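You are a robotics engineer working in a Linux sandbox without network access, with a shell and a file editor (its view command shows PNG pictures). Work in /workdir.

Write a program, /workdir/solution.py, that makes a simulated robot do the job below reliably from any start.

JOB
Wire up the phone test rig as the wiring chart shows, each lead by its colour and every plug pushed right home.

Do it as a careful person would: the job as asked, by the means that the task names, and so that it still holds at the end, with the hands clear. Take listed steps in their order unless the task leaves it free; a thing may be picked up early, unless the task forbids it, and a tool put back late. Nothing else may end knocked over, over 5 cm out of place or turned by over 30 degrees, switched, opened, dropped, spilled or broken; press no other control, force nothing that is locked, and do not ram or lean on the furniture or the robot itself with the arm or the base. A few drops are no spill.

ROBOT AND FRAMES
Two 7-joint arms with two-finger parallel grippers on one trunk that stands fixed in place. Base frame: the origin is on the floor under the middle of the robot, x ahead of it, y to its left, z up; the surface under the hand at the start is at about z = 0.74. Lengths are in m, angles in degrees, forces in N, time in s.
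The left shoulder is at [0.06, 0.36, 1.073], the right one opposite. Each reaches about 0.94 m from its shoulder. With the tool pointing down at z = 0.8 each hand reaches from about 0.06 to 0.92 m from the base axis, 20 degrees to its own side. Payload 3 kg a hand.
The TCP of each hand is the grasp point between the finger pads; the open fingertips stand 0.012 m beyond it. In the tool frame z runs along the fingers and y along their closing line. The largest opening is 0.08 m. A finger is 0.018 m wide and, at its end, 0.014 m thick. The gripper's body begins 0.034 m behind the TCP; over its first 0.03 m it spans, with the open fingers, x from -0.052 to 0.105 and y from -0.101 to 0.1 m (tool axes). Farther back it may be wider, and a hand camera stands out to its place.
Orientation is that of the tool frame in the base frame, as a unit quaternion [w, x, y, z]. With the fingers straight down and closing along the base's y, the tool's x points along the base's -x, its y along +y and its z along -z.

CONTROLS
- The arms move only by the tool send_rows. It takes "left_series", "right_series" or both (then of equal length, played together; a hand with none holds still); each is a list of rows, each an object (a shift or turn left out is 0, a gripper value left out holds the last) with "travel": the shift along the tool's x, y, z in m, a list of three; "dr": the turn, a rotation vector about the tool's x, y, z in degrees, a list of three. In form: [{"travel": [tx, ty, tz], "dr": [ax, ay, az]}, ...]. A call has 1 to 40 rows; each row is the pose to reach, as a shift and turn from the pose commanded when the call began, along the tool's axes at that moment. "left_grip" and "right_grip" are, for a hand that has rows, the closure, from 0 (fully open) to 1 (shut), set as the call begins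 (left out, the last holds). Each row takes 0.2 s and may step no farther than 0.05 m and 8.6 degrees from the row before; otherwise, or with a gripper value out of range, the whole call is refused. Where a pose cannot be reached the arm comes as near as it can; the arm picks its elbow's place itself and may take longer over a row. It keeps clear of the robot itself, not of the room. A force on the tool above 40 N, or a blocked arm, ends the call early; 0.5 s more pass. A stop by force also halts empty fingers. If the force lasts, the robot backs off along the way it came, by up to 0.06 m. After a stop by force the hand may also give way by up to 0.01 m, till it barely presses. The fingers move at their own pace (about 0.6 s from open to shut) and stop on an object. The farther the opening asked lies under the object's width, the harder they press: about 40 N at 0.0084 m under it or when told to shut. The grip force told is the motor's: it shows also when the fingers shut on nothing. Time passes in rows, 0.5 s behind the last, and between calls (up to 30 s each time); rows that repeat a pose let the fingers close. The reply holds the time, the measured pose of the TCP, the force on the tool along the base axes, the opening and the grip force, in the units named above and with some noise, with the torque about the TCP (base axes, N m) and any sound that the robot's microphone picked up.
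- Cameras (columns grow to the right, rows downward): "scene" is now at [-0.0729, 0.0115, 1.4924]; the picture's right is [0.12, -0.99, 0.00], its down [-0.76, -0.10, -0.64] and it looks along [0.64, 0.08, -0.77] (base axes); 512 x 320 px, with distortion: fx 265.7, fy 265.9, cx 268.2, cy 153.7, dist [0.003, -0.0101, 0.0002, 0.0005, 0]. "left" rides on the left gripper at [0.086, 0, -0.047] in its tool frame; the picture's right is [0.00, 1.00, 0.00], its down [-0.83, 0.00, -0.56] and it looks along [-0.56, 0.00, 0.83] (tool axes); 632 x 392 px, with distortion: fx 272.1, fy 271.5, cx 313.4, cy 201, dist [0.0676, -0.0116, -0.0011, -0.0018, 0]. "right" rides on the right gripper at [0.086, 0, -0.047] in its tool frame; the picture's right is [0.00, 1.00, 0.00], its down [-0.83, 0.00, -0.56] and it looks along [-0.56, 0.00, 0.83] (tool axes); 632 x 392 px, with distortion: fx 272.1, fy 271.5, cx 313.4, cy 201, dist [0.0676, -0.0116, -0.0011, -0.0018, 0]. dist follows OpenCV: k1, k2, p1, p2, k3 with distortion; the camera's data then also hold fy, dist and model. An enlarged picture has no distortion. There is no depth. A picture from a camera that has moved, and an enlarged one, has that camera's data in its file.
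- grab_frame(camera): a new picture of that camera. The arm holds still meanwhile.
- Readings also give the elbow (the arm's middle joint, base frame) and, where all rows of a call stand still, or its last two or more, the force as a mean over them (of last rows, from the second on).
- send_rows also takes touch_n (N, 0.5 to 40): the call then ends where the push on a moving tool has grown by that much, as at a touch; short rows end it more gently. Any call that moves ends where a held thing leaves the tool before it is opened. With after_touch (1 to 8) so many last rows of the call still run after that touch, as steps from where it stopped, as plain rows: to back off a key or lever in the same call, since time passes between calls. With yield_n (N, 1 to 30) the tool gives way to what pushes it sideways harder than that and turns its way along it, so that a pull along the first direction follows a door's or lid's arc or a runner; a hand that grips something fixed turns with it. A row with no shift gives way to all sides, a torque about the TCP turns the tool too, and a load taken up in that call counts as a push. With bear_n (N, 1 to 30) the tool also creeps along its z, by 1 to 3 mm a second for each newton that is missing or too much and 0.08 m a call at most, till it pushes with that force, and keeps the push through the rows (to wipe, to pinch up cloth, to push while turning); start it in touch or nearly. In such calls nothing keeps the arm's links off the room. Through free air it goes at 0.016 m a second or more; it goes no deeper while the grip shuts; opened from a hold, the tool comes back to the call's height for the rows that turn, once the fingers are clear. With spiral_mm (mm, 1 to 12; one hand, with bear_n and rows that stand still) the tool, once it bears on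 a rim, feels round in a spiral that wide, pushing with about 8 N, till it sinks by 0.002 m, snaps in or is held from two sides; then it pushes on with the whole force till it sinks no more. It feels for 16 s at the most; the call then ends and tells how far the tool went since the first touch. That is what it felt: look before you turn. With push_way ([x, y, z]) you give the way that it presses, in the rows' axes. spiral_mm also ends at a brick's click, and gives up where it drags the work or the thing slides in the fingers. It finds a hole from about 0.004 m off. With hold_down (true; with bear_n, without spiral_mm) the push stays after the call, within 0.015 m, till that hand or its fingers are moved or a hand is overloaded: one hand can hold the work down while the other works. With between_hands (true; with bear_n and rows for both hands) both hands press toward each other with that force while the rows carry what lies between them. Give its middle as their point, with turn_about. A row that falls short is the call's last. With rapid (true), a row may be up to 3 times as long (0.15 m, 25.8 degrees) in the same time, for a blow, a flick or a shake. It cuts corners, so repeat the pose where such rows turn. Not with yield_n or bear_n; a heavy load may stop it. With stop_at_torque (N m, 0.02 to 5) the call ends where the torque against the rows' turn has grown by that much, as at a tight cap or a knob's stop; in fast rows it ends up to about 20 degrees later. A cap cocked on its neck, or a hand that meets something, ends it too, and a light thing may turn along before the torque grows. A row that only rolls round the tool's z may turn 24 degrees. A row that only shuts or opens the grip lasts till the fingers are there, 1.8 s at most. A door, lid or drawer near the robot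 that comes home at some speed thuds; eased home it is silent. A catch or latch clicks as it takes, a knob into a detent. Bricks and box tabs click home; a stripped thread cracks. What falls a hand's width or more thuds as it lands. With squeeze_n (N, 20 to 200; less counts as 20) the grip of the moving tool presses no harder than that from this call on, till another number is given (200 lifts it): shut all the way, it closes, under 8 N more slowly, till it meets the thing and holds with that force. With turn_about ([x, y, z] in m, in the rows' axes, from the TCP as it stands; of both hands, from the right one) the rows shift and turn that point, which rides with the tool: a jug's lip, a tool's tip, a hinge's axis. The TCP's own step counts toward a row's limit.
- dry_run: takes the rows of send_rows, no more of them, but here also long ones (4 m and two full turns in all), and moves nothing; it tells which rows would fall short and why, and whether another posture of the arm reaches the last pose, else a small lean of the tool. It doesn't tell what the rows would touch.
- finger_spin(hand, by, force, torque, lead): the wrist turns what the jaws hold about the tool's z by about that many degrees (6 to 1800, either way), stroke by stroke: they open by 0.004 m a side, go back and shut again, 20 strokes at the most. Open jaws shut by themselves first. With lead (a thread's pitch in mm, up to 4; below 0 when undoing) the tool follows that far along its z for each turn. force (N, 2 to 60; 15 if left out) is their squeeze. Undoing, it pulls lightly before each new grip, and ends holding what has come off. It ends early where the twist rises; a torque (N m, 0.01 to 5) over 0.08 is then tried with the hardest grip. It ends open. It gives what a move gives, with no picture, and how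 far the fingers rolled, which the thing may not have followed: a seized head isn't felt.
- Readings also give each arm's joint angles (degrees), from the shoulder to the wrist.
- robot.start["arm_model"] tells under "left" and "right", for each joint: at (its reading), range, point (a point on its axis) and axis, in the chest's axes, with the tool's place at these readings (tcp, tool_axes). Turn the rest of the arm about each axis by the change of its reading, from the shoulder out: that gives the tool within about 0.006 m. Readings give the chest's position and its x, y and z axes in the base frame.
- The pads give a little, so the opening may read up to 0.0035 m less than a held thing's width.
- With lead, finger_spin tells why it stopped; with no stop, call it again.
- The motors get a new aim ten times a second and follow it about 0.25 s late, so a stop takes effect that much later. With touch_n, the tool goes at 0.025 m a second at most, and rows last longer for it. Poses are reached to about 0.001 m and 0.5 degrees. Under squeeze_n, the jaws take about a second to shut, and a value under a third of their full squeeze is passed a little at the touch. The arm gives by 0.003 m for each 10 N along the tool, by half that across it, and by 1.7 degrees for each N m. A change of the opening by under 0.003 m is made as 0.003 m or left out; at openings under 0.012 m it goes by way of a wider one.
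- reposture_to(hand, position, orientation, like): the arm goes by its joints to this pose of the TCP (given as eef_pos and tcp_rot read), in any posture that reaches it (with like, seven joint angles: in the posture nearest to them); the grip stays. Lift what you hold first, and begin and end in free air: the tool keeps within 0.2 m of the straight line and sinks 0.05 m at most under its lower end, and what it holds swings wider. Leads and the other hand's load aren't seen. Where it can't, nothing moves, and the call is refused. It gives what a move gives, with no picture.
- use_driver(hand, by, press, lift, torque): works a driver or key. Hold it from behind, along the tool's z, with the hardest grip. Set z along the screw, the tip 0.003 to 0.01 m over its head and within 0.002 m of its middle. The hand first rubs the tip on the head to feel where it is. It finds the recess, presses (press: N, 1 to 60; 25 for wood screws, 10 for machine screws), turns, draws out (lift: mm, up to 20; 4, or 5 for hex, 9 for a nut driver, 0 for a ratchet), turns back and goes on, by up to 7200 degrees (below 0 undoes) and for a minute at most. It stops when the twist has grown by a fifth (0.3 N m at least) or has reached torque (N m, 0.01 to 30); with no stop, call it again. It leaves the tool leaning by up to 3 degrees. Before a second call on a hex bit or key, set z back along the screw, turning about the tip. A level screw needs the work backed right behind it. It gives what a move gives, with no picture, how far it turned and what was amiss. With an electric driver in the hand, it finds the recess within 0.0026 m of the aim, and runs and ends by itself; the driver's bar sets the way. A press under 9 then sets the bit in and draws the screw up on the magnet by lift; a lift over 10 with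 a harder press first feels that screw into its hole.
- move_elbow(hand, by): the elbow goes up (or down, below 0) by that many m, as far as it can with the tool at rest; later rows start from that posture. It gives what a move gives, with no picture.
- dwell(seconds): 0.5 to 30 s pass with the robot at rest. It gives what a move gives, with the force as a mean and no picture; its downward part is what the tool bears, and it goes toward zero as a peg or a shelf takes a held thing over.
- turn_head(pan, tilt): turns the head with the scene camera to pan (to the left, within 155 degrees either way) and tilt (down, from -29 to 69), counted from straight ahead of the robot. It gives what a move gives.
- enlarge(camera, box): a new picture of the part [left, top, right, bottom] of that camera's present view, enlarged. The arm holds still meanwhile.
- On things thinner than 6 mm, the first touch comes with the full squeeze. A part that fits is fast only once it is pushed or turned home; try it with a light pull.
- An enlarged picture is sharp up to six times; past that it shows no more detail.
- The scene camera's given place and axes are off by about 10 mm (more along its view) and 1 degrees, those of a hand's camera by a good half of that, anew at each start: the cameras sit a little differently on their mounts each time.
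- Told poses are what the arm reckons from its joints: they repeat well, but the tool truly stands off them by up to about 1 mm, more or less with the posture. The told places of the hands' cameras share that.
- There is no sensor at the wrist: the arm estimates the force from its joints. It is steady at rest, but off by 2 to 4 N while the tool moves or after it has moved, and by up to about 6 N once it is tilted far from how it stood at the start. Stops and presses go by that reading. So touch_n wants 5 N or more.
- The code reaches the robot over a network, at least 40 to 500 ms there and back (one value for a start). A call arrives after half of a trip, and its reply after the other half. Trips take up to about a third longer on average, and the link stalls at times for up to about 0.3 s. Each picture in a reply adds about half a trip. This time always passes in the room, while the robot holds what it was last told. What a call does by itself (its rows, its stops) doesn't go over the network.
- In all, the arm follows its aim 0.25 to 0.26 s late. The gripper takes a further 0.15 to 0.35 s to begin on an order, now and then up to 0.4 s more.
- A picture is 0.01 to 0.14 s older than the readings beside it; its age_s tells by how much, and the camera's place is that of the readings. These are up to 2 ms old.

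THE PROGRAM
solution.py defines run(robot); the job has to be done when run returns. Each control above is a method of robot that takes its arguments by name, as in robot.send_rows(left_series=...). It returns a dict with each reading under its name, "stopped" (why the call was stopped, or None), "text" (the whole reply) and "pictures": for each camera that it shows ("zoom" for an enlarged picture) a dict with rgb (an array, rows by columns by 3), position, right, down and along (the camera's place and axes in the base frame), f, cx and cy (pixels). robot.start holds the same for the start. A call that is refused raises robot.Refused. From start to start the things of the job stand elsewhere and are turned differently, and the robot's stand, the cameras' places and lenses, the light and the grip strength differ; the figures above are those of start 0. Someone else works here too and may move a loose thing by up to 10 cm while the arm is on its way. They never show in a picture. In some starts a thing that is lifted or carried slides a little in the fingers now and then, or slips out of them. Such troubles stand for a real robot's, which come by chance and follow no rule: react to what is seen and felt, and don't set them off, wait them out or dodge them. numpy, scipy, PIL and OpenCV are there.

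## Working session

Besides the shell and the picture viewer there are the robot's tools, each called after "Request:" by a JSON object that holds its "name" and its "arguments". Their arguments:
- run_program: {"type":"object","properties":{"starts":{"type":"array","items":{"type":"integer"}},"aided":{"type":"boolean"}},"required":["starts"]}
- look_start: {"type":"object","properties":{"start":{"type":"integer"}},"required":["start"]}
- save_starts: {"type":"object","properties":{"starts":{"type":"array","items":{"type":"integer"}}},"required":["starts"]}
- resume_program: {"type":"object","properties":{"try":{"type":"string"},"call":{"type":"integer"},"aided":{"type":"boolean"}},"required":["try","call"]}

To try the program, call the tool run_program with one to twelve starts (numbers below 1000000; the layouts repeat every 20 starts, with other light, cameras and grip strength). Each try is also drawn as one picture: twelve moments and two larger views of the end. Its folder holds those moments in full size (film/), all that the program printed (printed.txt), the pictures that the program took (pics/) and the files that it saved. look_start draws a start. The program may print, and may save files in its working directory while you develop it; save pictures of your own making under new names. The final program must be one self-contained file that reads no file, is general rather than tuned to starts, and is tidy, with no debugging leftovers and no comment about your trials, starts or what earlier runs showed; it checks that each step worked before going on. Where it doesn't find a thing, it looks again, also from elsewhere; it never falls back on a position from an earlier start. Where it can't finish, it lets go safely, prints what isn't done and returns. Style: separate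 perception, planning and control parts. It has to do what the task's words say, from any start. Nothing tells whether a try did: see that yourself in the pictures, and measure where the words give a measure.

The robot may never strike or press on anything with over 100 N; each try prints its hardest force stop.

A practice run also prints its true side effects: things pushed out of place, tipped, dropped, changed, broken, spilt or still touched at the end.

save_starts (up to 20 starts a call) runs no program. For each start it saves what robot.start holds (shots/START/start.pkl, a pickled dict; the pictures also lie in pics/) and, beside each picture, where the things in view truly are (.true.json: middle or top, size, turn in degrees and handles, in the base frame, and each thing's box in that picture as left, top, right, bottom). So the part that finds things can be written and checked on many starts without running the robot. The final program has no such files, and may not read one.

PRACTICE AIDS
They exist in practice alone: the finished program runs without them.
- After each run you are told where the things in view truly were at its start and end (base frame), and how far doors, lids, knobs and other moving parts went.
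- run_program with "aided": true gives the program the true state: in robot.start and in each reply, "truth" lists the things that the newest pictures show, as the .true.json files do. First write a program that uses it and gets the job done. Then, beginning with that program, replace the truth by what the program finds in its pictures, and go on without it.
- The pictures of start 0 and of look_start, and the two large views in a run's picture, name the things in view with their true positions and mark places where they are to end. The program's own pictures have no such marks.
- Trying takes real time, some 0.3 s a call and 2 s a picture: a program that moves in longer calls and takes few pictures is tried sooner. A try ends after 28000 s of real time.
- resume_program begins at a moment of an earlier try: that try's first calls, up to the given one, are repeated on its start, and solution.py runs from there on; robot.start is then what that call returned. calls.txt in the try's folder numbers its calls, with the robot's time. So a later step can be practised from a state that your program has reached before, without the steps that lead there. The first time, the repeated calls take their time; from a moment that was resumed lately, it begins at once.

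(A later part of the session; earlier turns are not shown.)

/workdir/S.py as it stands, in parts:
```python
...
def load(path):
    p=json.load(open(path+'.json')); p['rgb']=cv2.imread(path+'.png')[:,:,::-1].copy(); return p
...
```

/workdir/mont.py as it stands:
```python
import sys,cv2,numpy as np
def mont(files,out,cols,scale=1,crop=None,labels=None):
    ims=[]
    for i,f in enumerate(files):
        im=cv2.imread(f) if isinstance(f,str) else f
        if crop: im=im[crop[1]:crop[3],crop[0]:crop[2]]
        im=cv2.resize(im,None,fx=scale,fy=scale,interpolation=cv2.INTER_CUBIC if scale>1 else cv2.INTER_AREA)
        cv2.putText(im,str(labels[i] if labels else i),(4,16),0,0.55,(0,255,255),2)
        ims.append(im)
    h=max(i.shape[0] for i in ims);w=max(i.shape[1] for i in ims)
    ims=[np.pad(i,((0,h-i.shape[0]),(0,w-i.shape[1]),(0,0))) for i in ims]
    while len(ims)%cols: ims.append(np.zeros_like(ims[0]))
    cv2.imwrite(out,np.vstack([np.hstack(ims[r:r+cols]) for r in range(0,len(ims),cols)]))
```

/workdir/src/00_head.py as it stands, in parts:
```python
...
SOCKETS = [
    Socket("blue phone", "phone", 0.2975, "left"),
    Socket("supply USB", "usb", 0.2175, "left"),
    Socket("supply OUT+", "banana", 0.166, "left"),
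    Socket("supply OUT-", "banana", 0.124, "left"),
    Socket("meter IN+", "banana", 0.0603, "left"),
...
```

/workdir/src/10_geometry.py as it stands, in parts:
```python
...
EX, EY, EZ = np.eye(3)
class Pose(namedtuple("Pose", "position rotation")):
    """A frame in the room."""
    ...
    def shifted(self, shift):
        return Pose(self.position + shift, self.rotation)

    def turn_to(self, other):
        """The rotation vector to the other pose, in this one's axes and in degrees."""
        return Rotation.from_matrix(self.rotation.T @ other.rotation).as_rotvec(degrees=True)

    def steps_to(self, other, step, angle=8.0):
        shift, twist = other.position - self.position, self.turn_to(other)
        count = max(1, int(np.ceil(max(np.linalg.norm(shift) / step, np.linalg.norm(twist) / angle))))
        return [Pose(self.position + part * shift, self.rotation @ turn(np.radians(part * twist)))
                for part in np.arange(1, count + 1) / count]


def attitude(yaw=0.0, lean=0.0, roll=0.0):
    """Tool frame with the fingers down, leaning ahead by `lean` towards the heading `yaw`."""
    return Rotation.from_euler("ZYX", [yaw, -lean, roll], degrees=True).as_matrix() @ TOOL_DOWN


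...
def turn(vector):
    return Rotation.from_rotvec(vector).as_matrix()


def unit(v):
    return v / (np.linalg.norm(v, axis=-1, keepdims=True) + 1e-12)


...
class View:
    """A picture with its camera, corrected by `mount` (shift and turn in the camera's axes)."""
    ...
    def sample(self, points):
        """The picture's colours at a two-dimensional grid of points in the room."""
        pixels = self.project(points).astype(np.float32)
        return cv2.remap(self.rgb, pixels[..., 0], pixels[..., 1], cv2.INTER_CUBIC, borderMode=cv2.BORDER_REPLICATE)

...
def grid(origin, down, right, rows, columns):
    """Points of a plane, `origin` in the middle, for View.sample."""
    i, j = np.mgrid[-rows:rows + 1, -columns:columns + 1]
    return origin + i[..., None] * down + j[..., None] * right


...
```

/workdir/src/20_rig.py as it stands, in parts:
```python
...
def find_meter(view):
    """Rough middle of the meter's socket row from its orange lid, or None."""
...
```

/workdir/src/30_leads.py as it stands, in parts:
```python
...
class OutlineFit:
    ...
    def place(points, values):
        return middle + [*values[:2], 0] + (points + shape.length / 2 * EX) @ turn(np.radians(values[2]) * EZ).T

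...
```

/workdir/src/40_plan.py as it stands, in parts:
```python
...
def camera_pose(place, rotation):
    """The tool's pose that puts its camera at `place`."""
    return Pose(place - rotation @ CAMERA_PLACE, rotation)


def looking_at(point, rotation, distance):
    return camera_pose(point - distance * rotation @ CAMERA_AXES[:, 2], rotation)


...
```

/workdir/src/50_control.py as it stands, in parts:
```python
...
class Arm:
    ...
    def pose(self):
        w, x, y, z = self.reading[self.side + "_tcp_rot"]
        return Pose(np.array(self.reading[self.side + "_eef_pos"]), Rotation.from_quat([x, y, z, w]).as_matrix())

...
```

View /workdir/tmp/a.png

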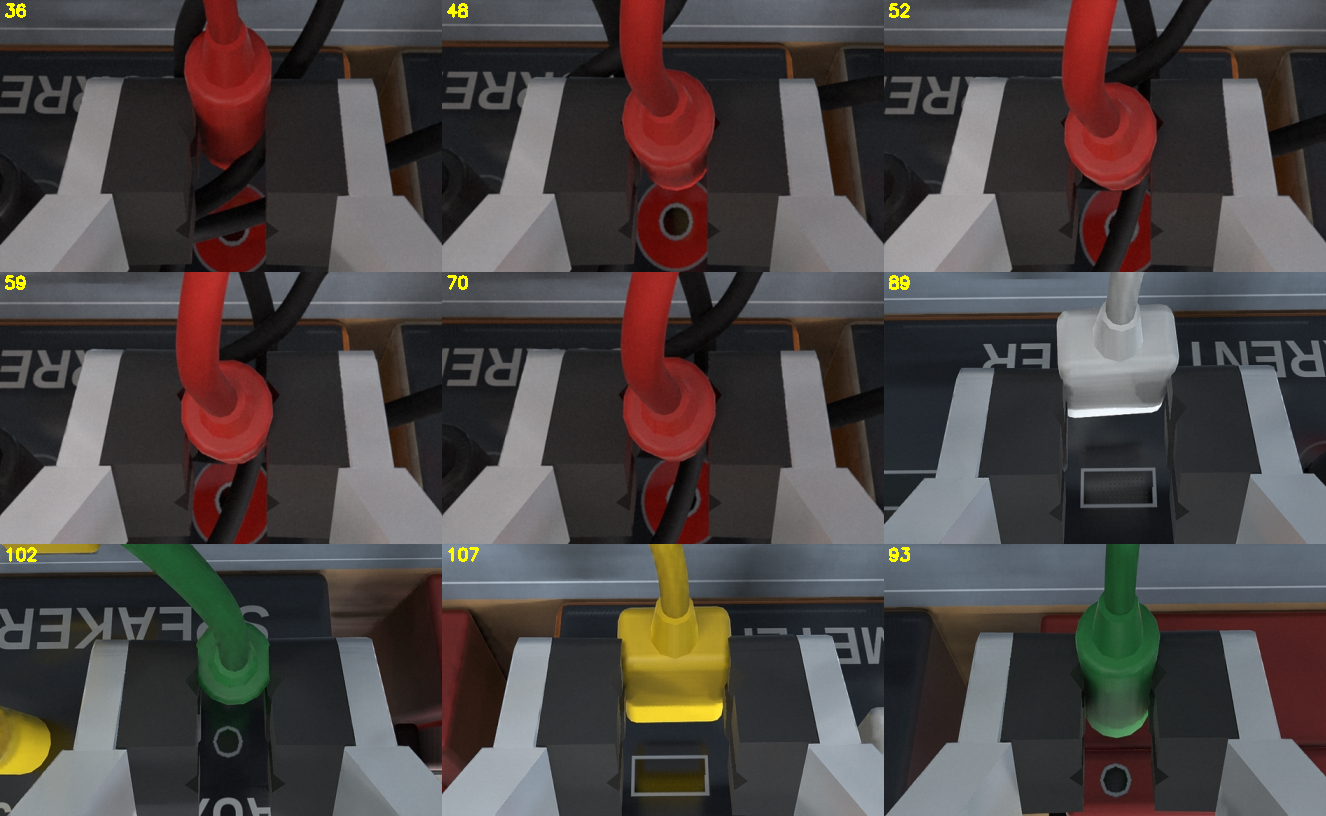

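View /workdir/tmp/b.png

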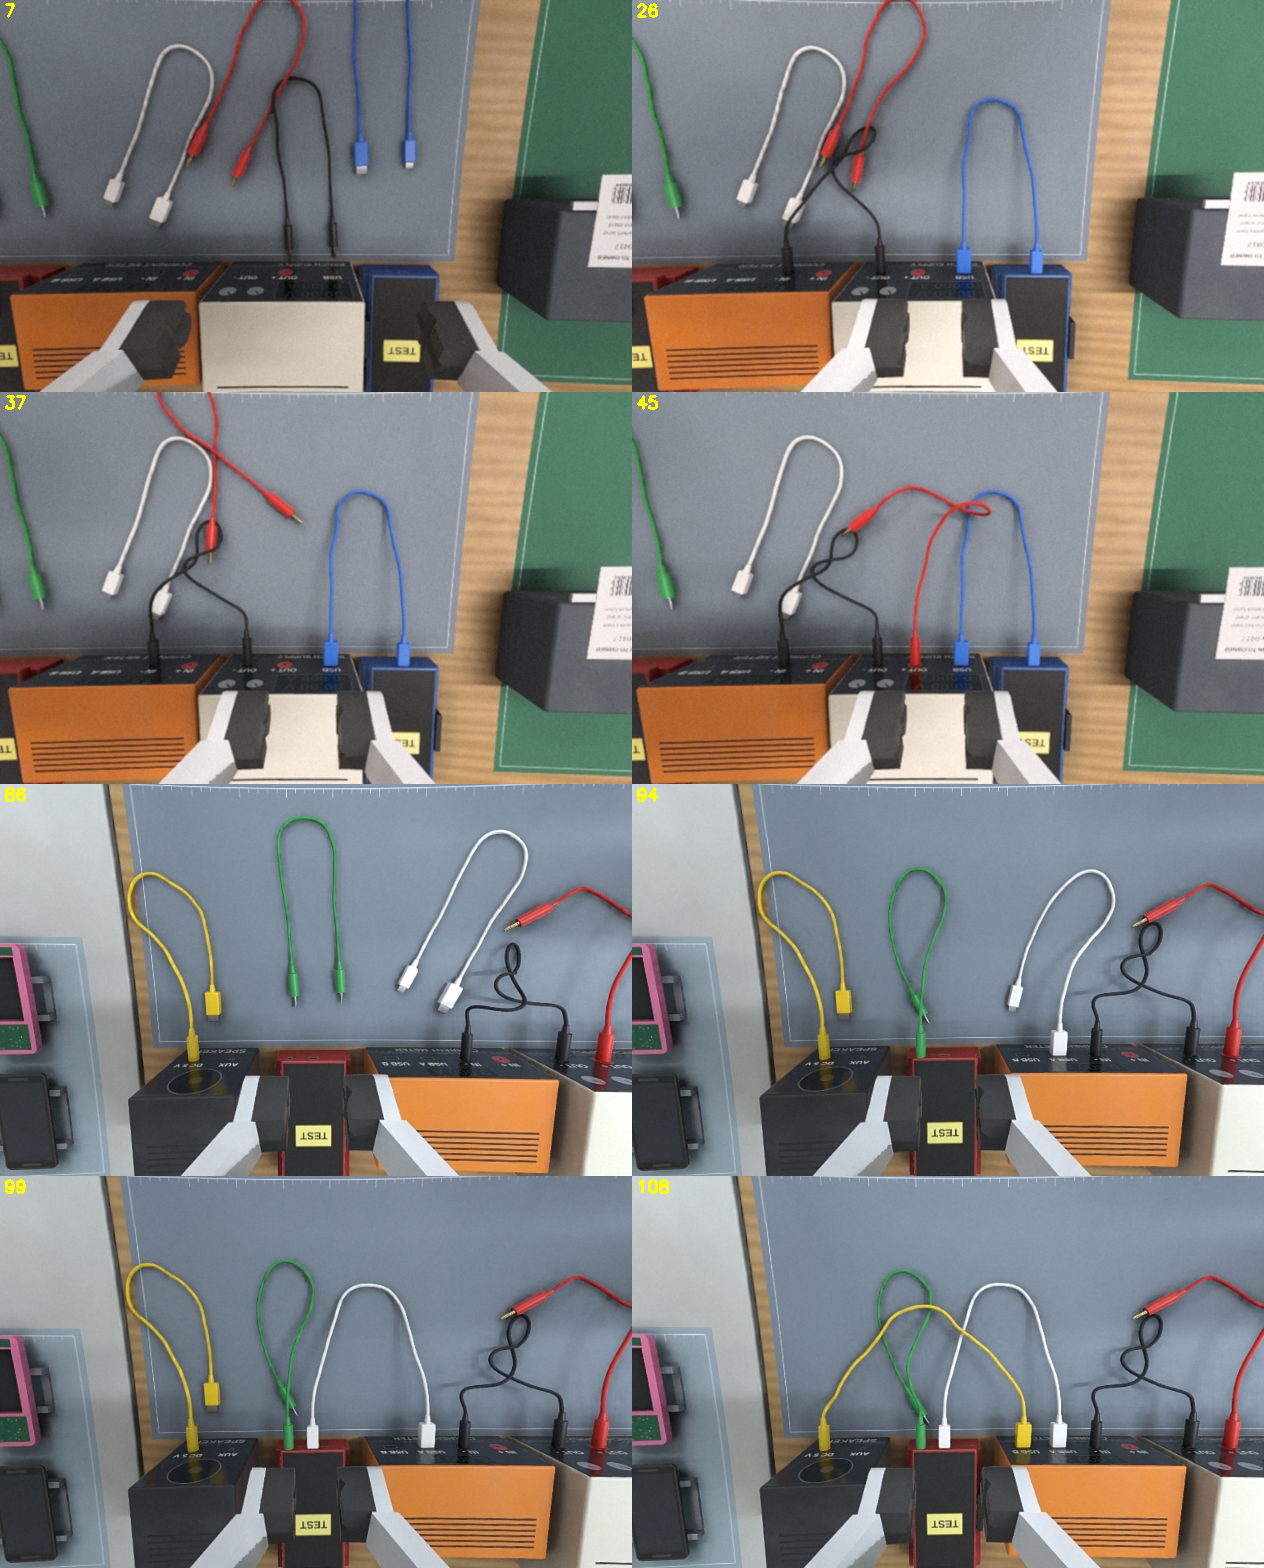

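```bash
cd /workdir && ls runs/008_start2/film; python3 - <<'E'
import pickle,numpy as np
s=pickle.load(open('/workdir/shots/0/start.pkl','rb'))
import pprint
m=s['arm_model']; print(m.keys()); 
for k,v in m['left'].items():
    print(k); pprint.pprint(v,width=200)
E
```

```text
00_0s.png
01_27s.png
02_51s.png
03_73s.png
04_98s.png
05_123s.png
06_167s.png
07_210s.png
08_262s.png
09_325s.png
10_404s.png
11_497s.png
dict_keys(['left', 'right'])
at
[13.22, -10.12, 5.3, 133.08, 1.12, 57.11, 17.64]
range
[[-164.0, 164.0], [-99.0, 99.0], [-164.0, 164.0], [6.0, 174.0], [-164.0, 164.0], [-33.0, 179.0], [-209.0, 119.0]]
point
[[0.06, 0.36, 0.0], [0.06, 0.36, 0.0], [0.0059, 0.3727, 0.3111], [0.0829, 0.3468, 0.3255], [0.4318, 0.2329, 0.1856], [0.4318, 0.2329, 0.1856], [0.5153, 0.206, 0.0784]]
axis
[[0.0, 0.0, -1.0], [0.2287, 0.9735, 0.0], [0.1711, -0.0402, -0.9844], [0.3163, 0.9485, 0.0162], [-0.7984, 0.2569, 0.5446], [0.3062, 0.952, -0.0002], [0.0019, -0.0005, 1.0]]
slides
[False, False, False, False, False, False, False]
tcp
[0.5151, 0.206, -0.0216]
tool_axes
[[-1.0, 0.0032, 0.0019], [0.0032, 1.0, 0.0005], [-0.0019, 0.0005, -1.0]]
```

```bash
cd /workdir && python3 - <<'E'
import cv2
im=cv2.imread('runs/008_start2/film/11_497s.png'); print(im.shape)
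h,w=im.shape[:2]
cv2.imwrite('tmp/a.png',cv2.resize(im[int(h*.1):int(h*.7),int(w*.45):int(w*.8)],None,fx=4,fy=4,interpolation=cv2.INTER_CUBIC))
E
tail -8 runs/008_start2/calls.txt
```

```text
(400, 640, 3)
380 486.6 s send_rows
381 488.0 s send_rows
382 489.5 s send_rows
383 491.4 s send_rows
384 492.9 s send_rows
385 494.5 s send_rows
386 495.6 s send_rows
387 496.8 s send_rows
```

View /workdir/tmp/a.png

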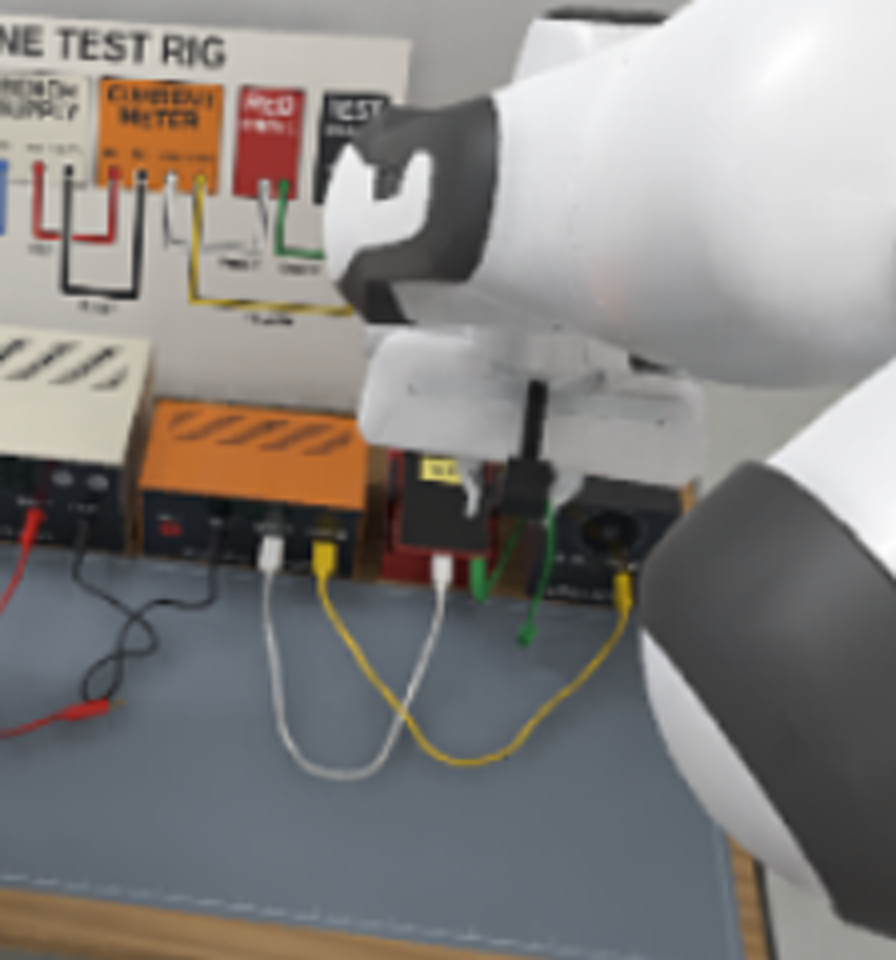

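```bash
cd /workdir && cat > t15.py <<'E'
from S import *
ims=[]
COL={'blue':(255,80,0),'red':(0,0,255),'black':(0,0,0),'white':(255,255,255),'yellow':(0,255,255),'green':(0,200,0)}
ch=['blue','blue','red','black','red','black','white','yellow','white','green','green','yellow']
for s in range(20):
    st=pickle.load(open(f'shots/{s}/start.pkl','rb')); v=View(st['pictures']['scene']); m=find_meter(v)
    pts=grid(np.array([m[0]-0.15,m[1]+0.02,0.742]),-0.002*EX,-0.002*EY,90,210)
    im=v.sample(pts)[:,:,::-1].copy()
    for k,so in enumerate(SOCKETS):
        c=int(210-(so.offset-0.02)/0.002); cv2.rectangle(im,(c-2,0),(c+2,14),COL[ch[k]],-1)
    ims.append(im)
mont(ims,'tmp/a.png',4,1.0)
E
python3 t15.py
```

```text
(no output)
```

View /workdir/tmp/a.png

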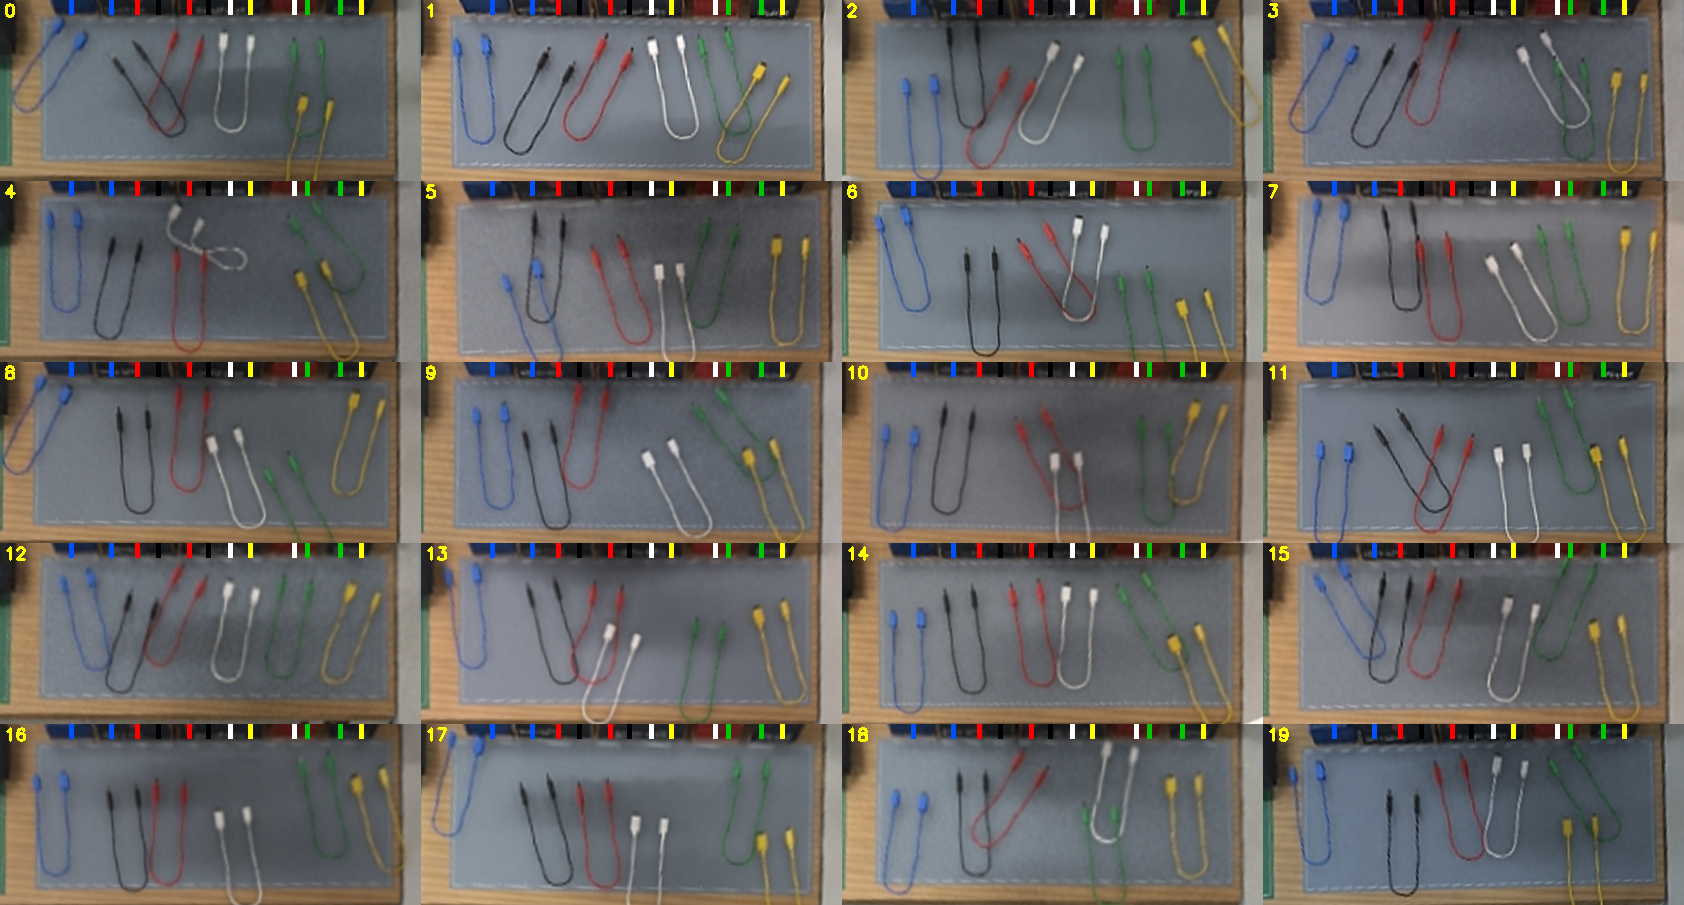

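```bash
cd /workdir && cat > kin.py <<'E'
from S import *
st=pickle.load(open('shots/0/start.pkl','rb'))
class Kin:
    def __init__(s,side):
        m=st['arm_model'][side]; s.at=np.array(m['at']); s.rng=np.array(m['range']); s.pt=np.array(m['point'])+[0,0,1.073]; s.ax=np.array(m['axis']); s.tcp=np.array(m['tcp'])+[0,0,1.073]; s.R=np.array(m['tool_axes']).T
    def fk(s,q):
        R=np.eye(3);t=np.zeros(3); P=[];A=[]
        for i in range(7):
            P.append(R@s.pt[i]+t);A.append(R@s.ax[i])
            r=turn(np.radians(q[i]-s.at[i])*s.ax[i]); t=R@(s.pt[i]-r@s.pt[i])+t; R=R@r
        p=R@s.tcp+t; A=np.array(A);P=np.array(P)
        return Pose(p,R@s.R),np.vstack([np.cross(A,p-P).T,A.T]),P
    def ik(s,pose,q,n=60):
        q=np.array(q,float)
        for _ in range(n):
            p,J,P=s.fk(q); e=np.r_[pose.position-p.position,Rotation.from_matrix(pose.rotation@p.rotation.T).as_rotvec()]
            if abs(e).max()<1e-4: break
            d=J.T@np.linalg.solve(J@J.T+1e-4*np.eye(6),e); q=np.clip(q+np.degrees(d)*min(1,0.3/abs(d).max()),*s.rng.T)
        return q,abs(e).max(),np.linalg.svd(J)[1][-1],P[3]
if __name__=='__main__':
    K=Kin('left')
    for fx,my in((0.705,0.06),(0.605,0.06),(0.605,-0.14)):
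        q=K.at; cur=K.fk(q)[0]
        goals=[Pose(np.array([0.4,0.5,1.05]),attitude())]
        mid=np.array([fx,my+0.155,0.7755])
        for yaw, lean, distance, above in ((0, 0, 0.2, 0.01), (35, 25, 0.2, 0.01), (0, 45, 0.2, 0.05),(-35, 25, 0.2, 0.01), (0, 28, 0.22, 0.01)):
            goals.append(looking_at(mid,attitude(yaw,lean),distance).shifted(above*EZ))
        for g in goals:
            for p in cur.steps_to(g,0.02,3): q,e,sv,el=K.ik(p,q)
            cur=g; print(g.position,q.round(),round(e,4),round(sv,3),el.round(2))
        print()
E
python3 kin.py
```

```text
[0.4  0.5  1.05] [ -4. -32. -18. 152. -11.  59. -13.] 0.0 0.206 [-0.04  0.38  1.38]
[0.6789 0.215  0.9041] [ 15.  26.  -2. 108.   1.  46.  12.] 0.0 0.181 [0.27 0.31 1.32]
[0.6445 0.1727 0.8819] [ 46.  25. -27. 123. -25.  23.  80.] 0.0 0.166 [0.23 0.24 1.33]
[0.6027 0.215  0.8909] [ 78.  45. -69. 143. -35. -33.  71.] 0.0059 0.165 [0.19 0.14 1.27]
[0.6445 0.2573 0.8819] [  15.   36.  -19.   99. -132.  -33.  109.] 0.0101 0.121 [0.31 0.32 1.28]
[0.6086 0.215  0.8873] [ 69.  51. -72. 117. -99. -33. 119.] 0.1829 0.091 [0.23 0.15 1.25]

[0.4  0.5  1.05] [ -4. -32. -18. 152. -11.  59. -13.] 0.0 0.206 [-0.04  0.38  1.38]
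[0.5789 0.215  0.9041] [ 15.  13.   0. 129.  -0.  38.  16.] 0.0 0.215 [0.2  0.32 1.36]
[0.5445 0.1727 0.8819] [ 39.  12. -16. 138. -48.  24. 101.] 0.0 0.164 [0.19 0.29 1.37]
[0.5027 0.215  0.8909] [ -73.   34.   85.  152. -130.   42.  119.] 0.0001 0.106 [0.19 0.51 1.33]
[0.5445 0.2573 0.8819] [-66.  30.  64. 144. -74.  10.  26.] 0.0001 0.075 [0.2  0.5  1.33]
[0.5086 0.215  0.8873] [-51.  12.  60. 146. -94.  14.  97.] 0.0 0.078 [0.18 0.4  1.37]

[0.4  0.5  1.05] [ -4. -32. -18. 152. -11.  59. -13.] 0.0 0.206 [-0.04  0.38  1.38]
[0.5789 0.015  0.9041] [ 25.  25.  10. 111.  -6.  45.  37.] 0.0 0.185 [0.24 0.26 1.33]
[ 0.5445 -0.0273  0.8819] [ 51.  26.  -9. 114. -33.  39. 104.] 0.0 0.189 [0.2  0.2  1.32]
[0.5027 0.015  0.8909] [108.  43. -74. 136. -65.  -8. 119.] 0.0001 0.091 [0.06 0.11 1.29]
[0.5445 0.0573 0.8819] [  66.   38.  -51.  113. -110.  -33.  116.] 0.0002 0.106 [0.21 0.17 1.29]
[0.5086 0.015  0.8873] [  59.   99. -164.   38. -102.  -33.  119.] 2.1823 0.007 [0.25 0.09 1.1 ]
```

```bash
cd /workdir && cat > t16.py <<'E'
from kin import *
import sys
rng=np.random.default_rng(0)
def swivel_post(K,pose,sw,sign):
    # posture with elbow swivel about the shoulder-wrist line
    def f(q):
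        p,J,P=K.fk(q); n=unit(P[4]-P[0]); up=unit(EZ-n*n[2]); out=sign*np.cross(up,n); e=P[3]-P[0]
        return np.r_[(pose.position-p.position)*1000,Rotation.from_matrix(pose.rotation@p.rotation.T).as_rotvec()*300,np.degrees(np.arctan2(e@out,e@up))-sw]
    q=K.ik(pose,K.at)[0]
    return least_squares(f,q+[-10*sign,0,10*sign,0,0,0,0]).x
for side,sign in (('left',1),('right',-1)):
  K=Kin(side)
  cases=[]
  for n in range(40):
    fx=rng.choice([0.605,0.655,0.705]); my=rng.uniform(-0.14,0.065)
    k=rng.integers(6)+(0 if sign>0 else 6); s=np.array([fx,my+SOCKETS[k].offset,0.785])
    lean=rng.choice([16,24,31]); yaw=rng.uniform(-70,70)
    g=np.array([fx-rng.uniform(0.04,0.26),s[1]+rng.uniform(-0.15,0.15),0.755])
    sv=camera_pose(np.array([fx-0.13,my+(0.196 if sign>0 else -0.149),1.07]),attitude(0,-25))
    cases.append((sv,[Pose(g+0.045*EZ,attitude(yaw,lean)),Pose(g,attitude(yaw,lean)),Pose(g+0.05*EZ,attitude(yaw,lean)),Pose(s-[0.05,0,0],attitude(0,lean)),Pose(s-[0.02,0,0],attitude(0,lean))]))
  for sw in (-30,0,30,50,70,90):
    res=[]
    for sv,goals in cases:
        q0=q=swivel_post(K,sv,sw,sign); cur=sv; worst=99; ms=1; em=0
        for g in goals:
            for p in cur.steps_to(g,0.04,8):
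                q,e,s,el=K.ik(p,q,20); worst=min(worst,(q-K.rng[:,0]).min(),(K.rng[:,1]-q).min()); em=max(em,e)
            cur=g
        res.append((worst,s,em,el[2]))
    res=np.array(res); print(side,sw,'margin pct',np.percentile(res[:,0],[0,10,50]).round(),'fails',(res[:,2]>0.002).sum(),'sv',np.percentile(res[:,1],[0,50]).round(3),'elz',res[:,3].min().round(2),q0.round())
E
time python3 t16.py
```

```text
left -30 margin pct [ 0.  0. 29.] fails 5 sv [0.029 0.138] elz 1.08 [ 66.  35. -57.  96.  32.  91.   1.]
left 0 margin pct [ 0.  0. 16.] fails 11 sv [0.045 0.157] elz 1.06 [20. 22.  0. 98.  8. 84. 17.]
left 30 margin pct [0. 0. 0.] fails 21 sv [0.005 0.157] elz 1.05 [-27.  35.  57.  97. -17.  85.  36.]
left 50 margin pct [ 0.  0. 12.] fails 13 sv [0.093 0.181] elz 1.04 [-36.  51.  75.  96. -32.  91.  47.]
left 70 margin pct [ 0.  0. 11.] fails 12 sv [0.093 0.197] elz 1.01 [-39.  67.  88.  94. -47. 101.  56.]
left 90 margin pct [0. 0. 0.] fails 9 sv [0.134 0.205] elz 1.0 [-37.  83.  99.  93. -60. 112.  62.]
right -30 margin pct [ 0.  0. 25.] fails 5 sv [0.054 0.134] elz 1.2 [ 66.  34. -60. 100.  31.  90.  -3.]
right 0 margin pct [0. 0. 4.] fails 13 sv [0.057 0.133] elz 1.16 [ 16.  20.   0. 101.   7.  83.  14.]
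right 30 margin pct [0. 0. 0.] fails 21 sv [0.054 0.151] elz 1.14 [-34.  34.  60. 101. -18.  85.  33.]
right 50 margin pct [0. 0. 8.] fails 15 sv [0.119 0.202] elz 1.01 [-43.  50.  77. 100. -33.  92.  44.]
right 70 margin pct [0. 0. 8.] fails 11 sv [0.119 0.213] elz 1.0 [-45.  67.  89.  98. -47. 101.  53.]
right 90 margin pct [0. 0. 0.] fails 8 sv [0.182 0.219] elz 1.0 [-43.  83. 100.  96. -60. 113.  60.]
real	0m25.999s
user	0m25.664s
sys	0m0.086s
```

```bash
cd /workdir && cat > src/15_arm.py <<'E'

# ======================================================================
# The arm's joints
# ======================================================================

class Kinematics:
    """Foresees how an arm's joints move as its tool follows a path."""

    def __init__(self, start, side):
        model = start["arm_model"][side]
        self.chest = Pose(np.array(start["chest position"]), np.array(start["chest axes"]).T)
        self.rest, self.limits = np.array(model["at"]), np.array(model["range"]).T
        self.points, self.axes = np.array(model["point"]), unit(np.array(model["axis"]))
        self.tool = Pose(np.array(model["tcp"]), Rotation.from_matrix(np.array(model["tool_axes"]).T).as_matrix())
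        self.outward = 1 if side == "left" else -1

    def forward(self, joints):
        """The tool's pose, how it moves with each joint, and the joints' places."""
        frame, points, axes = self.chest, [], []
        for point, axis, swing in zip(self.points, self.axes, turn(np.radians(joints - self.rest)[:, None] * self.axes)):
            points.append(frame.place(point))
            axes.append(frame.rotation @ axis)
            frame = Pose(frame.place(point - swing @ point), frame.rotation @ swing)
        tool = Pose(frame.place(self.tool.position), frame.rotation @ self.tool.rotation)
        return tool, np.c_[np.cross(axes, tool.position - points), axes].T, np.array(points)

    def swivel(self, points):
        """How far the elbow is swung outward from straight up, in degrees."""
        reach, upper_arm = unit(points[4] - points[0]), points[3] - points[0]
        up = unit(EZ - reach[2] * reach)
        return np.degrees(np.arctan2(self.outward * upper_arm @ np.cross(up, reach), upper_arm @ up))

    def follow(self, joints, path):
        """The joints at the path's end, and the least room, in degrees, that they have on the way."""
        room = np.inf
        for pose in path:
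            for _ in range(2):
                tool, moves, points = self.forward(joints)
                miss = np.r_[pose.position - tool.position, tool.rotation @ np.radians(tool.turn_to(pose))]
                joints = joints + np.degrees(moves.T @ np.linalg.solve(moves @ moves.T + 1e-4 * np.eye(6), miss))
            swivel, agility = self.swivel(points), np.linalg.svd(moves, compute_uv=False)[-1]
            room = min(room, *(joints - self.limits[0]), *(self.limits[1] - joints),
                       swivel + 60, 120 - swivel, 400 * (agility - 0.05))
        return joints, room

    def postures(self, pose):
        """Joint angles that reach the pose, with the elbow swung further and further either way."""
        joints, _ = self.follow(self.rest, self.tool_at(self.rest).steps_to(pose, 0.05))
        found = [joints]
        for way in (1, -1):
            swung, idle = joints, way * np.eye(7)[2]
            for _ in range(8):
                for _ in range(3):
                    free = np.linalg.svd(self.forward(swung)[1])[2][-1]
                    idle = free * np.sign(free @ idle)
                    swung, _ = self.follow(swung + 9 * idle, [pose])
                found.append(swung)
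        return found

    def tool_at(self, joints):
        return self.forward(joints)[0]

    def best_posture(self, path):
        """The joint angles at the path's first pose that leave most room all along it, and that room."""
        return max(((joints, self.follow(joints, path)[1]) for joints in self.postures(path[0])), key=lambda pair: pair[1])
E
cat > t17.py <<'E'
from S import *
st=pickle.load(open('shots/0/start.pkl','rb'))
print([k for k in st])
rng=np.random.default_rng(0)
def path_of(goals):
    P=[goals[0]]
    for g in goals[1:]: P+=P[-1].steps_to(g,0.05)
    return P
for side,sign in (('left',1),('right',-1)):
  K=Kinematics(st,side)
  for yaw in (-120,-90,-60,-30,0,30,60,90,120):
    res=[]
    t0=time.time()
    for n in range(8):
        fx=rng.choice([0.605,0.655,0.705]); my=rng.uniform(-0.14,0.065)
        k=rng.integers(6)+(0 if sign>0 else 6); s=np.array([fx,my+SOCKETS[k].offset,0.785])
        lean=rng.choice([16,24,31])
        g=np.array([fx-rng.uniform(0.04,0.26),s[1]+rng.uniform(-0.15,0.15),0.755])
        P=path_of([Pose(g+0.18*EZ,attitude(yaw,lean)),Pose(g,attitude(yaw,lean)),Pose(g+0.05*EZ,attitude(yaw,lean)),Pose(s-[0.05,0,0],attitude(0,lean)),Pose(s-[0.02,0,0],attitude(0,lean)),Pose(s+[-0.02,0,0.15],attitude(0,lean))])
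        q,r=K.best_posture(P); res.append((int(r),int(K.swivel(K.forward(q)[2])),int(lean)))
    print(side,yaw,res,round((time.time()-t0)/8,2))
E
python3 t17.py
```

```text
['stopped', 'text', 'time', 'left_eef_pos', 'left_tcp_rot', 'left_contact_force', 'left_torque', 'left_finger_gap', 'left_finger_force', 'left_joint angles', 'left_elbow', 'right_eef_pos', 'right_tcp_rot', 'right_contact_force', 'right_torque', 'right_finger_gap', 'right_finger_force', 'right_joint angles', 'right_elbow', 'chest position', 'chest axes', 'head pan, tilt', 'pictures', 'arm_model']
left -120 [(43, 13, 16), (20, 64, 24), (15, 45, 31), (25, -4, 16), (19, -28, 24), (23, 71, 24), (21, 38, 31), (18, 53, 31)] 0.34
left -90 [(33, 53, 16), (37, 35, 24), (18, 37, 31), (25, 54, 16), (18, 69, 31), (34, 30, 24), (17, 67, 31), (37, 55, 16)] 0.3
left -60 [(29, 64, 16), (12, -45, 31), (23, 0, 16), (22, 17, 31), (16, 59, 31), (0, -59, 16), (11, 76, 16), (19, 54, 24)] 0.26
left -30 [(40, 0, 16), (15, -39, 31), (19, 60, 24), (23, 63, 24), (37, 3, 16), (15, 76, 31), (-11, -3, 31), (23, 56, 24)] 0.21
left 0 [(5, 43, 31), (26, 54, 16), (20, -27, 31), (35, 37, 16), (7, 48, 31), (20, 68, 31), (23, 1, 16), (-1, 59, 31)] 0.19
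left 30 [(28, -28, 24), (21, -33, 24), (24, -30, 31), (24, 47, 24), (31, -18, 31), (11, -34, 24), (11, -48, 24), (27, -18, 31)] 0.17
left 60 [(24, -28, 24), (33, -22, 16), (26, -30, 16), (5, -54, 24), (4, -52, 16), (-2, -62, 16), (4, -55, 24), (11, -46, 31)] 0.22
left 90 [(20, -37, 16), (2, -45, 31), (16, -40, 31), (3, -40, 16), (6, -38, 16), (-7, -67, 31), (0, -43, 24), (12, -37, 31)] 0.26
left 120 [(-8, -65, 16), (-13, -71, 24), (-10, -60, 24), (3, -56, 31), (-6, -63, 24), (-11, -67, 31), (19, -36, 16), (-12, -52, 24)] 0.25
right -120 [(-4, -61, 24), (-3, -47, 31), (-5, -65, 24), (4, -44, 24), (7, -48, 31), (-7, -58, 24), (-6, -65, 31), (0, -50, 31)] 0.24
right -90 [(15, -36, 31), (12, -45, 24), (4, -44, 24), (7, -51, 31), (8, -44, 31), (-2, -46, 31), (1, -33, 16), (15, -40, 31)] 0.21
right -60 [(-5, 66, 31), (35, -6, 16), (19, -36, 24), (21, -37, 31), (13, -44, 16), (22, -34, 24), (21, -36, 24), (22, -26, 24)] 0.18
right -30 [(7, 85, 31), (28, 0, 16), (36, -17, 16), (20, -4, 24), (32, 0, 16), (26, -28, 31), (34, -2, 16), (22, -30, 24)] 0.15
right 0 [(26, 54, 31), (16, 74, 16), (36, 38, 16), (11, 68, 24), (21, 61, 16), (10, 1, 24), (28, -4, 24), (2, -47, 31)] 0.15
right 30 [(33, 54, 16), (30, -14, 24), (20, 62, 24), (36, 36, 16), (14, 42, 24), (27, 49, 31), (35, 50, 24), (28, 53, 24)] 0.18
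right 60 [(12, -47, 24), (18, 54, 16), (29, 59, 24), (14, 61, 16), (8, 66, 31), (33, 4, 16), (39, 35, 16), (21, -34, 24)] 0.24
right 90 [(26, 69, 24), (39, 3, 16), (6, -2, 31), (7, 65, 24), (16, -28, 24), (29, -1, 16), (27, 64, 16), (27, 67, 16)] 0.27
right 120 [(33, 14, 24), (26, 64, 16), (23, 73, 16), (24, 43, 24), (38, 5, 16), (20, 45, 24), (20, 75, 24), (19, 73, 24)] 0.33
```

```bash
cd /workdir && cat > t18.py <<'E'
from S import *
st=pickle.load(open('shots/0/start.pkl','rb'))
def path_of(goals):
    P=[goals[0]]
    for g in goals[1:]: P+=P[-1].steps_to(g,0.05)
    return P
K=Kinematics(st,'right'); print(K.limits)
for g,s,yaw in (([0.38,-0.3,0.755],[0.605,-0.25,0.785],0),([0.38,-0.4,0.755],[0.605,-0.42,0.785],-30),([0.55,-0.3,0.755],[0.705,-0.25,0.785],0)):
    g=np.array(g);s=np.array(s);lean=31
    P=path_of([Pose(g+0.18*EZ,attitude(yaw,lean)),Pose(g,attitude(yaw,lean)),Pose(g+0.05*EZ,attitude(yaw,lean)),Pose(s-[0.05,0,0],attitude(0,lean)),Pose(s-[0.02,0,0],attitude(0,lean)),Pose(s+[-0.02,0,0.15],attitude(0,lean))])
    for q in sorted(K.postures(P[0]),key=lambda q:K.swivel(K.forward(q)[2])):
        qg,_=K.follow(q,P[:5]); qe,r=K.follow(q,P[:-4])
        print(int(K.swivel(K.forward(q)[2])),q.round(),qg.round(),np.linalg.svd(K.forward(qg)[1])[1][-1].round(3),qe.round(),np.linalg.svd(K.forward(qe)[1])[1][-1].round(3),int(r))
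    print()
E
python3 t18.py
```

```text
[[-164.  -99. -164.    6. -164.  -33. -209.]
 [ 164.   99.  164.  174.  164.  179.  119.]]
-71 [-33. -73.  83. 177. 102.  48. -40.] [-56. -75. 126. 163. 150.  45. -59.] 0.16 [-82. -84. 111. 133. 125.  48. -49.] 0.227 -18
-52 [-29. -56.  75. 176.  97.  31. -44.] [-67. -63. 124. 161. 152.  37. -75.] 0.155 [-91. -67. 118. 131. 122.  33. -61.] 0.185 -2
-35 [-22. -40.  64. 175.  94.  14. -47.] [-76. -52. 124. 159. 156.  32. -91.] 0.152 [-103.  -53.  128.  128.  123.   20.  -74.] 0.147 -1
-21 [ -9. -28.  49. 175.  90.   1. -48.] [ -91.  -39.  127.  157.  165.   26. -115.] 0.143 [-122.  -40.  145.  123.  134.    6.  -98.] 0.115 -10
-13 [  5. -24.  34. 177.  80.  -6. -42.] [ 58.  50. -37. 170. -10. -60.  46.] 0.132 [ 46.  39. -37. 140. -26. -26.  49.] 0.164 -26
-11 [  8. -25.  29. 181.  61.  -7. -25.] [ 47.  45. -27. 170.  -3. -59.  34.] 0.137 [ 39.  36. -28. 142. -13. -25.  34.] 0.174 -25
-11 [  6. -28.  25. 184.  40.  -7.  -9.] [ 20.  40.  -2. 170.   9. -60.  12.] 0.146 [ 24.  33.  -6. 142.  15. -25.   4.] 0.163 -26
-9 [  3. -29.  20. 185.  18.  -7.   5.] [ -4.  43.  19. 169.  19. -63.  -6.] 0.141 [  7.  35.  14. 139.  37. -28. -21.] 0.128 -30
-7 [ -1. -30.  16. 186.  -4.  -7.  19.] [-23.  51.  36. 167.  25. -69. -24.] 0.135 [-10.  41.  34. 135.  52. -35. -43.] 0.121 -35
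-6 [ -6. -30.  12. 185. -26.  -7.  33.] [-127.  -47.  148.  170.   -7.  -59.   40.] 0.134 [-137.  -37.  148.  141.  -19.  -25.   41.] 0.17 -26
-4 [-10. -29.   9. 183. -48.  -7.  48.] [-120.  -50.  142.  170.  -11.  -60.   47.] 0.131 [-133.  -39.  142.  140.  -28.  -26.   50.] 0.162 -27
-3 [-13. -28.   8. 179. -69.  -7.  65.] [-112.  -57.  135.  169.  -16.  -62.   57.] 0.13 [-128.  -43.  135.  138.  -38.  -29.   63.] 0.149 -28
0 [ -9. -26.   1. 175. -86.  -4.  80.] [  24.   18.  -11.  157. -169.   24.  184.] 0.159 [  25.   33.  -14.  117. -160.   -0.  175.] 0.131 -64
7 [  9. -27. -17. 175. -90.   3.  81.] [  36.   19.  -20.  156. -172.   24.  191.] 0.147 [  30.   34.  -17.  116. -172.   -1.  190.] 0.148 -71
17 [ 26. -31. -35. 175. -93.  12.  80.] [  66.   25.  -41.  156. -182.   23.  214.] 0.128 [  40.   36.  -22.  117. -201.   -0.  226.] 0.132 -107
30 [ 41. -40. -51. 176. -96.  24.  78.] [ 122.  -31. -128.  161. -153.   35.  137.] 0.128 [ 141.  -40. -137.  129. -122.   25.  108.] 0.16 -23
46 [  52.  -53.  -64.  177. -100.   39.   75.] [ 103.  -48. -121.  163. -150.   45.  115.] 0.133 [ 125.  -54. -121.  132. -123.   39.   96.] 0.199 -2

-92 [-49. -92.  92. 177. 101.  63. -18.] [-59. -89. 132. 164. 143.  49. -23.] 0.164 [ -90. -116.  108.  140.  144.   81.  -52.] 0.198 -54
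-73 [-48. -74.  85. 177.  95.  45. -21.] [-70. -77. 129. 162. 143.  40. -37.] 0.159 [-97. -97. 108. 138. 136.  68. -65.] 0.228 -33
-54 [-46. -56.  78. 176.  89.  27. -22.] [-80. -66. 127. 159. 147.  31. -53.] 0.158 [-104.  -80.  110.  136.  130.   56.  -75.] 0.226 -14
-37 [-39. -41.  69. 177.  80.  12. -18.] [-83. -63. 127. 159. 148.  29. -57.] 0.158 [-105.  -76.  111.  136.  129.   53.  -77.] 0.222 -13
-27 [-31. -34.  57. 180.  64.   3.  -8.] [-26.  46.  29. 166.  34. -66.  -4.] 0.136 [-31.  35.  26. 143.  18. -28. -31.] 0.171 -32
-23 [-26. -33.  47. 183.  44.   0.   6.] [-34.  51.  36. 165.  36. -69. -12.] 0.136 [-36.  38.  33. 142.  27. -29. -41.] 0.162 -36
-20 [-25. -34.  39. 185.  23.  -1.  20.] [-133.  -46.  144.  171.   -1.  -51.   55.] 0.128 [-161.  -40.  144.  138.  -45.  -35.   43.] 0.135 -17
-17 [-26. -34.  31. 185.   1.  -1.  34.] [-131.  -48.  142.  171.   -3.  -51.   58.] 0.127 [-159.  -41.  142.  138.  -47.  -36.   46.] 0.135 -18
-13 [-27. -35.  24. 185. -21.  -1.  47.] [-129.  -49.  140.  171.   -4.  -51.   60.] 0.127 [-157.  -42.  140.  137.  -48.  -37.   48.] 0.135 -18
-9 [-28. -34.  17. 183. -43.   0.  62.] [-124.  -53.  135.  171.  -10.  -52.   67.] 0.126 [-151.  -46.  134.  136.  -51.  -40.   56.] 0.138 -18
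-4 [-25. -32.   9. 180. -63.   3.  76.] [-124.  -53.  135.  171.  -10.  -52.   68.] 0.126 [-151.  -47.  133.  136.  -52.  -41.   56.] 0.139 -18
3 [-13. -30.  -6. 178. -77.   9.  86.] [  -4.   17.   -2.  157. -152.   26.  176.] 0.149 [ -16.   32.    9.  119. -186.    1.  177.] 0.144 -57
12 [  4. -32. -23. 177. -84.  18.  89.] [  20.   19.  -22.  156. -157.   22.  187.] 0.126 [  -4.   31.    1.  121. -206.    3.  203.] 0.12 -83
23 [ 20. -38. -40. 176. -90.  28.  90.] [  40.   23.  -37.  155. -164.   19.  202.] 0.112 [   8.   31.   -8.  123. -218.    6.  220.] 0.11 -100
38 [ 34. -48. -55. 177. -94.  42.  90.] [ 100.  -34. -123.  163. -143.   44.  137.] 0.118 [ 119.  -42. -137.  127. -130.   14.   95.] 0.135 -20
56 [  43.  -63.  -66.  177. -100.   58.   88.] [  84.  -52. -118.  165. -144.   57.  120.] 0.131 [ 103.  -56. -123.  131. -125.   28.   77.] 0.173 -3
74 [  49.  -80.  -75.  178. -106.   75.   84.] [  72.  -69. -120.  168. -149.   68.  105.] 0.149 [  91.  -75. -113.  134. -126.   44.   63.] 0.215 -3

-5 [ 88.   5. -86. 155. -28.  -7.  32.] [ 28.  39. -20. 147.  -8. -35.  24.] 0.197 [ 24.  41. -16. 123. -10. -14.  26.] 0.174 -13
-4 [ 80.   5. -81. 152. -47.  -6.  48.] [ 34.  41. -27. 146. -15. -35.  32.] 0.194 [ 26.  41. -19. 123. -20. -14.  36.] 0.156 -12
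-3 [ 66.   3. -69. 150. -61.  -5.  60.] [ 51.  51. -48. 143. -35. -41.  60.] 0.176 [ 29.  43. -27. 117. -54. -14.  70.] 0.082 -8
-1 [ 47.   2. -51. 149. -67.  -4.  65.] [ 50.  50. -46. 144. -33. -40.  57.] 0.179 [ 28.  43. -27. 118. -51. -14.  66.] 0.09 -15
-1 [ 29.   2. -32. 148. -70.  -3.  67.] [  -6.   32.    9.  127. -153.   11.  153.] 0.142 [  23.   45.  -22.  101. -118.  -11.  132.] 0.058 -33
0 [-50.  -1.  42. 151. -72.  -2.  65.] [ -37.   38.   35.  132. -138.   21.  123.] 0.16 [ -22.   44.   28.  111. -105.   16.   94.] 0.118 -8
0 [  9.   2. -13. 148. -72.  -2.  69.] [  -9.   32.   11.  128. -152.   11.  150.] 0.141 [  22.   44.  -22.  102. -112.  -11.  126.] 0.045 -31
0 [-10.   2.   6. 148. -73.  -2.  70.] [ -14.   32.   16.  129. -149.   13.  144.] 0.142 [  13.   42.  -12.  107. -100.   -5.  108.] 0.036 -25
0 [-29.   2.  25. 147. -74.  -1.  71.] [ -25.   34.   25.  130. -143.   16.  134.] 0.148 [  -7.   41.   11.  110. -101.    7.   99.] 0.081 -14
4 [-67.   5.  63. 147. -80.   2.  74.] [ -47.   42.   44.  134. -135.   26.  114.] 0.175 [ -33.   49.   40.  112. -108.   24.   90.] 0.147 -7
12 [-83.  13.  80. 146. -86.   9.  77.] [ -53.   46.   49.  135. -134.   30.  108.] 0.186 [ -39.   53.   46.  113. -110.   28.   87.] 0.164 -2
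29 [-88.  30.  87. 146. -94.  25.  77.] [ -60.   53.   55.  136. -133.   36.  101.] 0.197 [ -45.   59.   54.  114. -113.   35.   84.] 0.184 16
49 [ -89.   49.   90.  147. -101.   42.   74.] [ -68.   63.   60.  138. -133.   43.   92.] 0.205 [ -52.   68.   62.  115. -117.   44.   79.] 0.199 26
68 [ -89.   69.   92.  148. -107.   59.   70.] [ -76.   77.   65.  140. -136.   54.   81.] 0.22 [ -58.   82.   70.  116. -123.   55.   73.] 0.209 17
88 [ -88.   88.   93.  149. -114.   75.   64.] [ -84.   92.   67.  142. -140.   64.   70.] 0.229 [ -63.   98.   77.  118. -131.   67.   64.] 0.212 1
107 [ -88.  107.   94.  151. -122.   91.   57.] [ -91.  108.   66.  143. -146.   74.   59.] 0.21 [ -67.  115.   83.  120. -141.   78.   55.] 0.199 -16
125 [ -87.  126.   94.  152. -133.  104.   49.] [ -99.  122.   63.  145. -153.   81.   49.] 0.187 [ -69.  133.   87.  122. -152.   87.   44.] 0.164 -34
```

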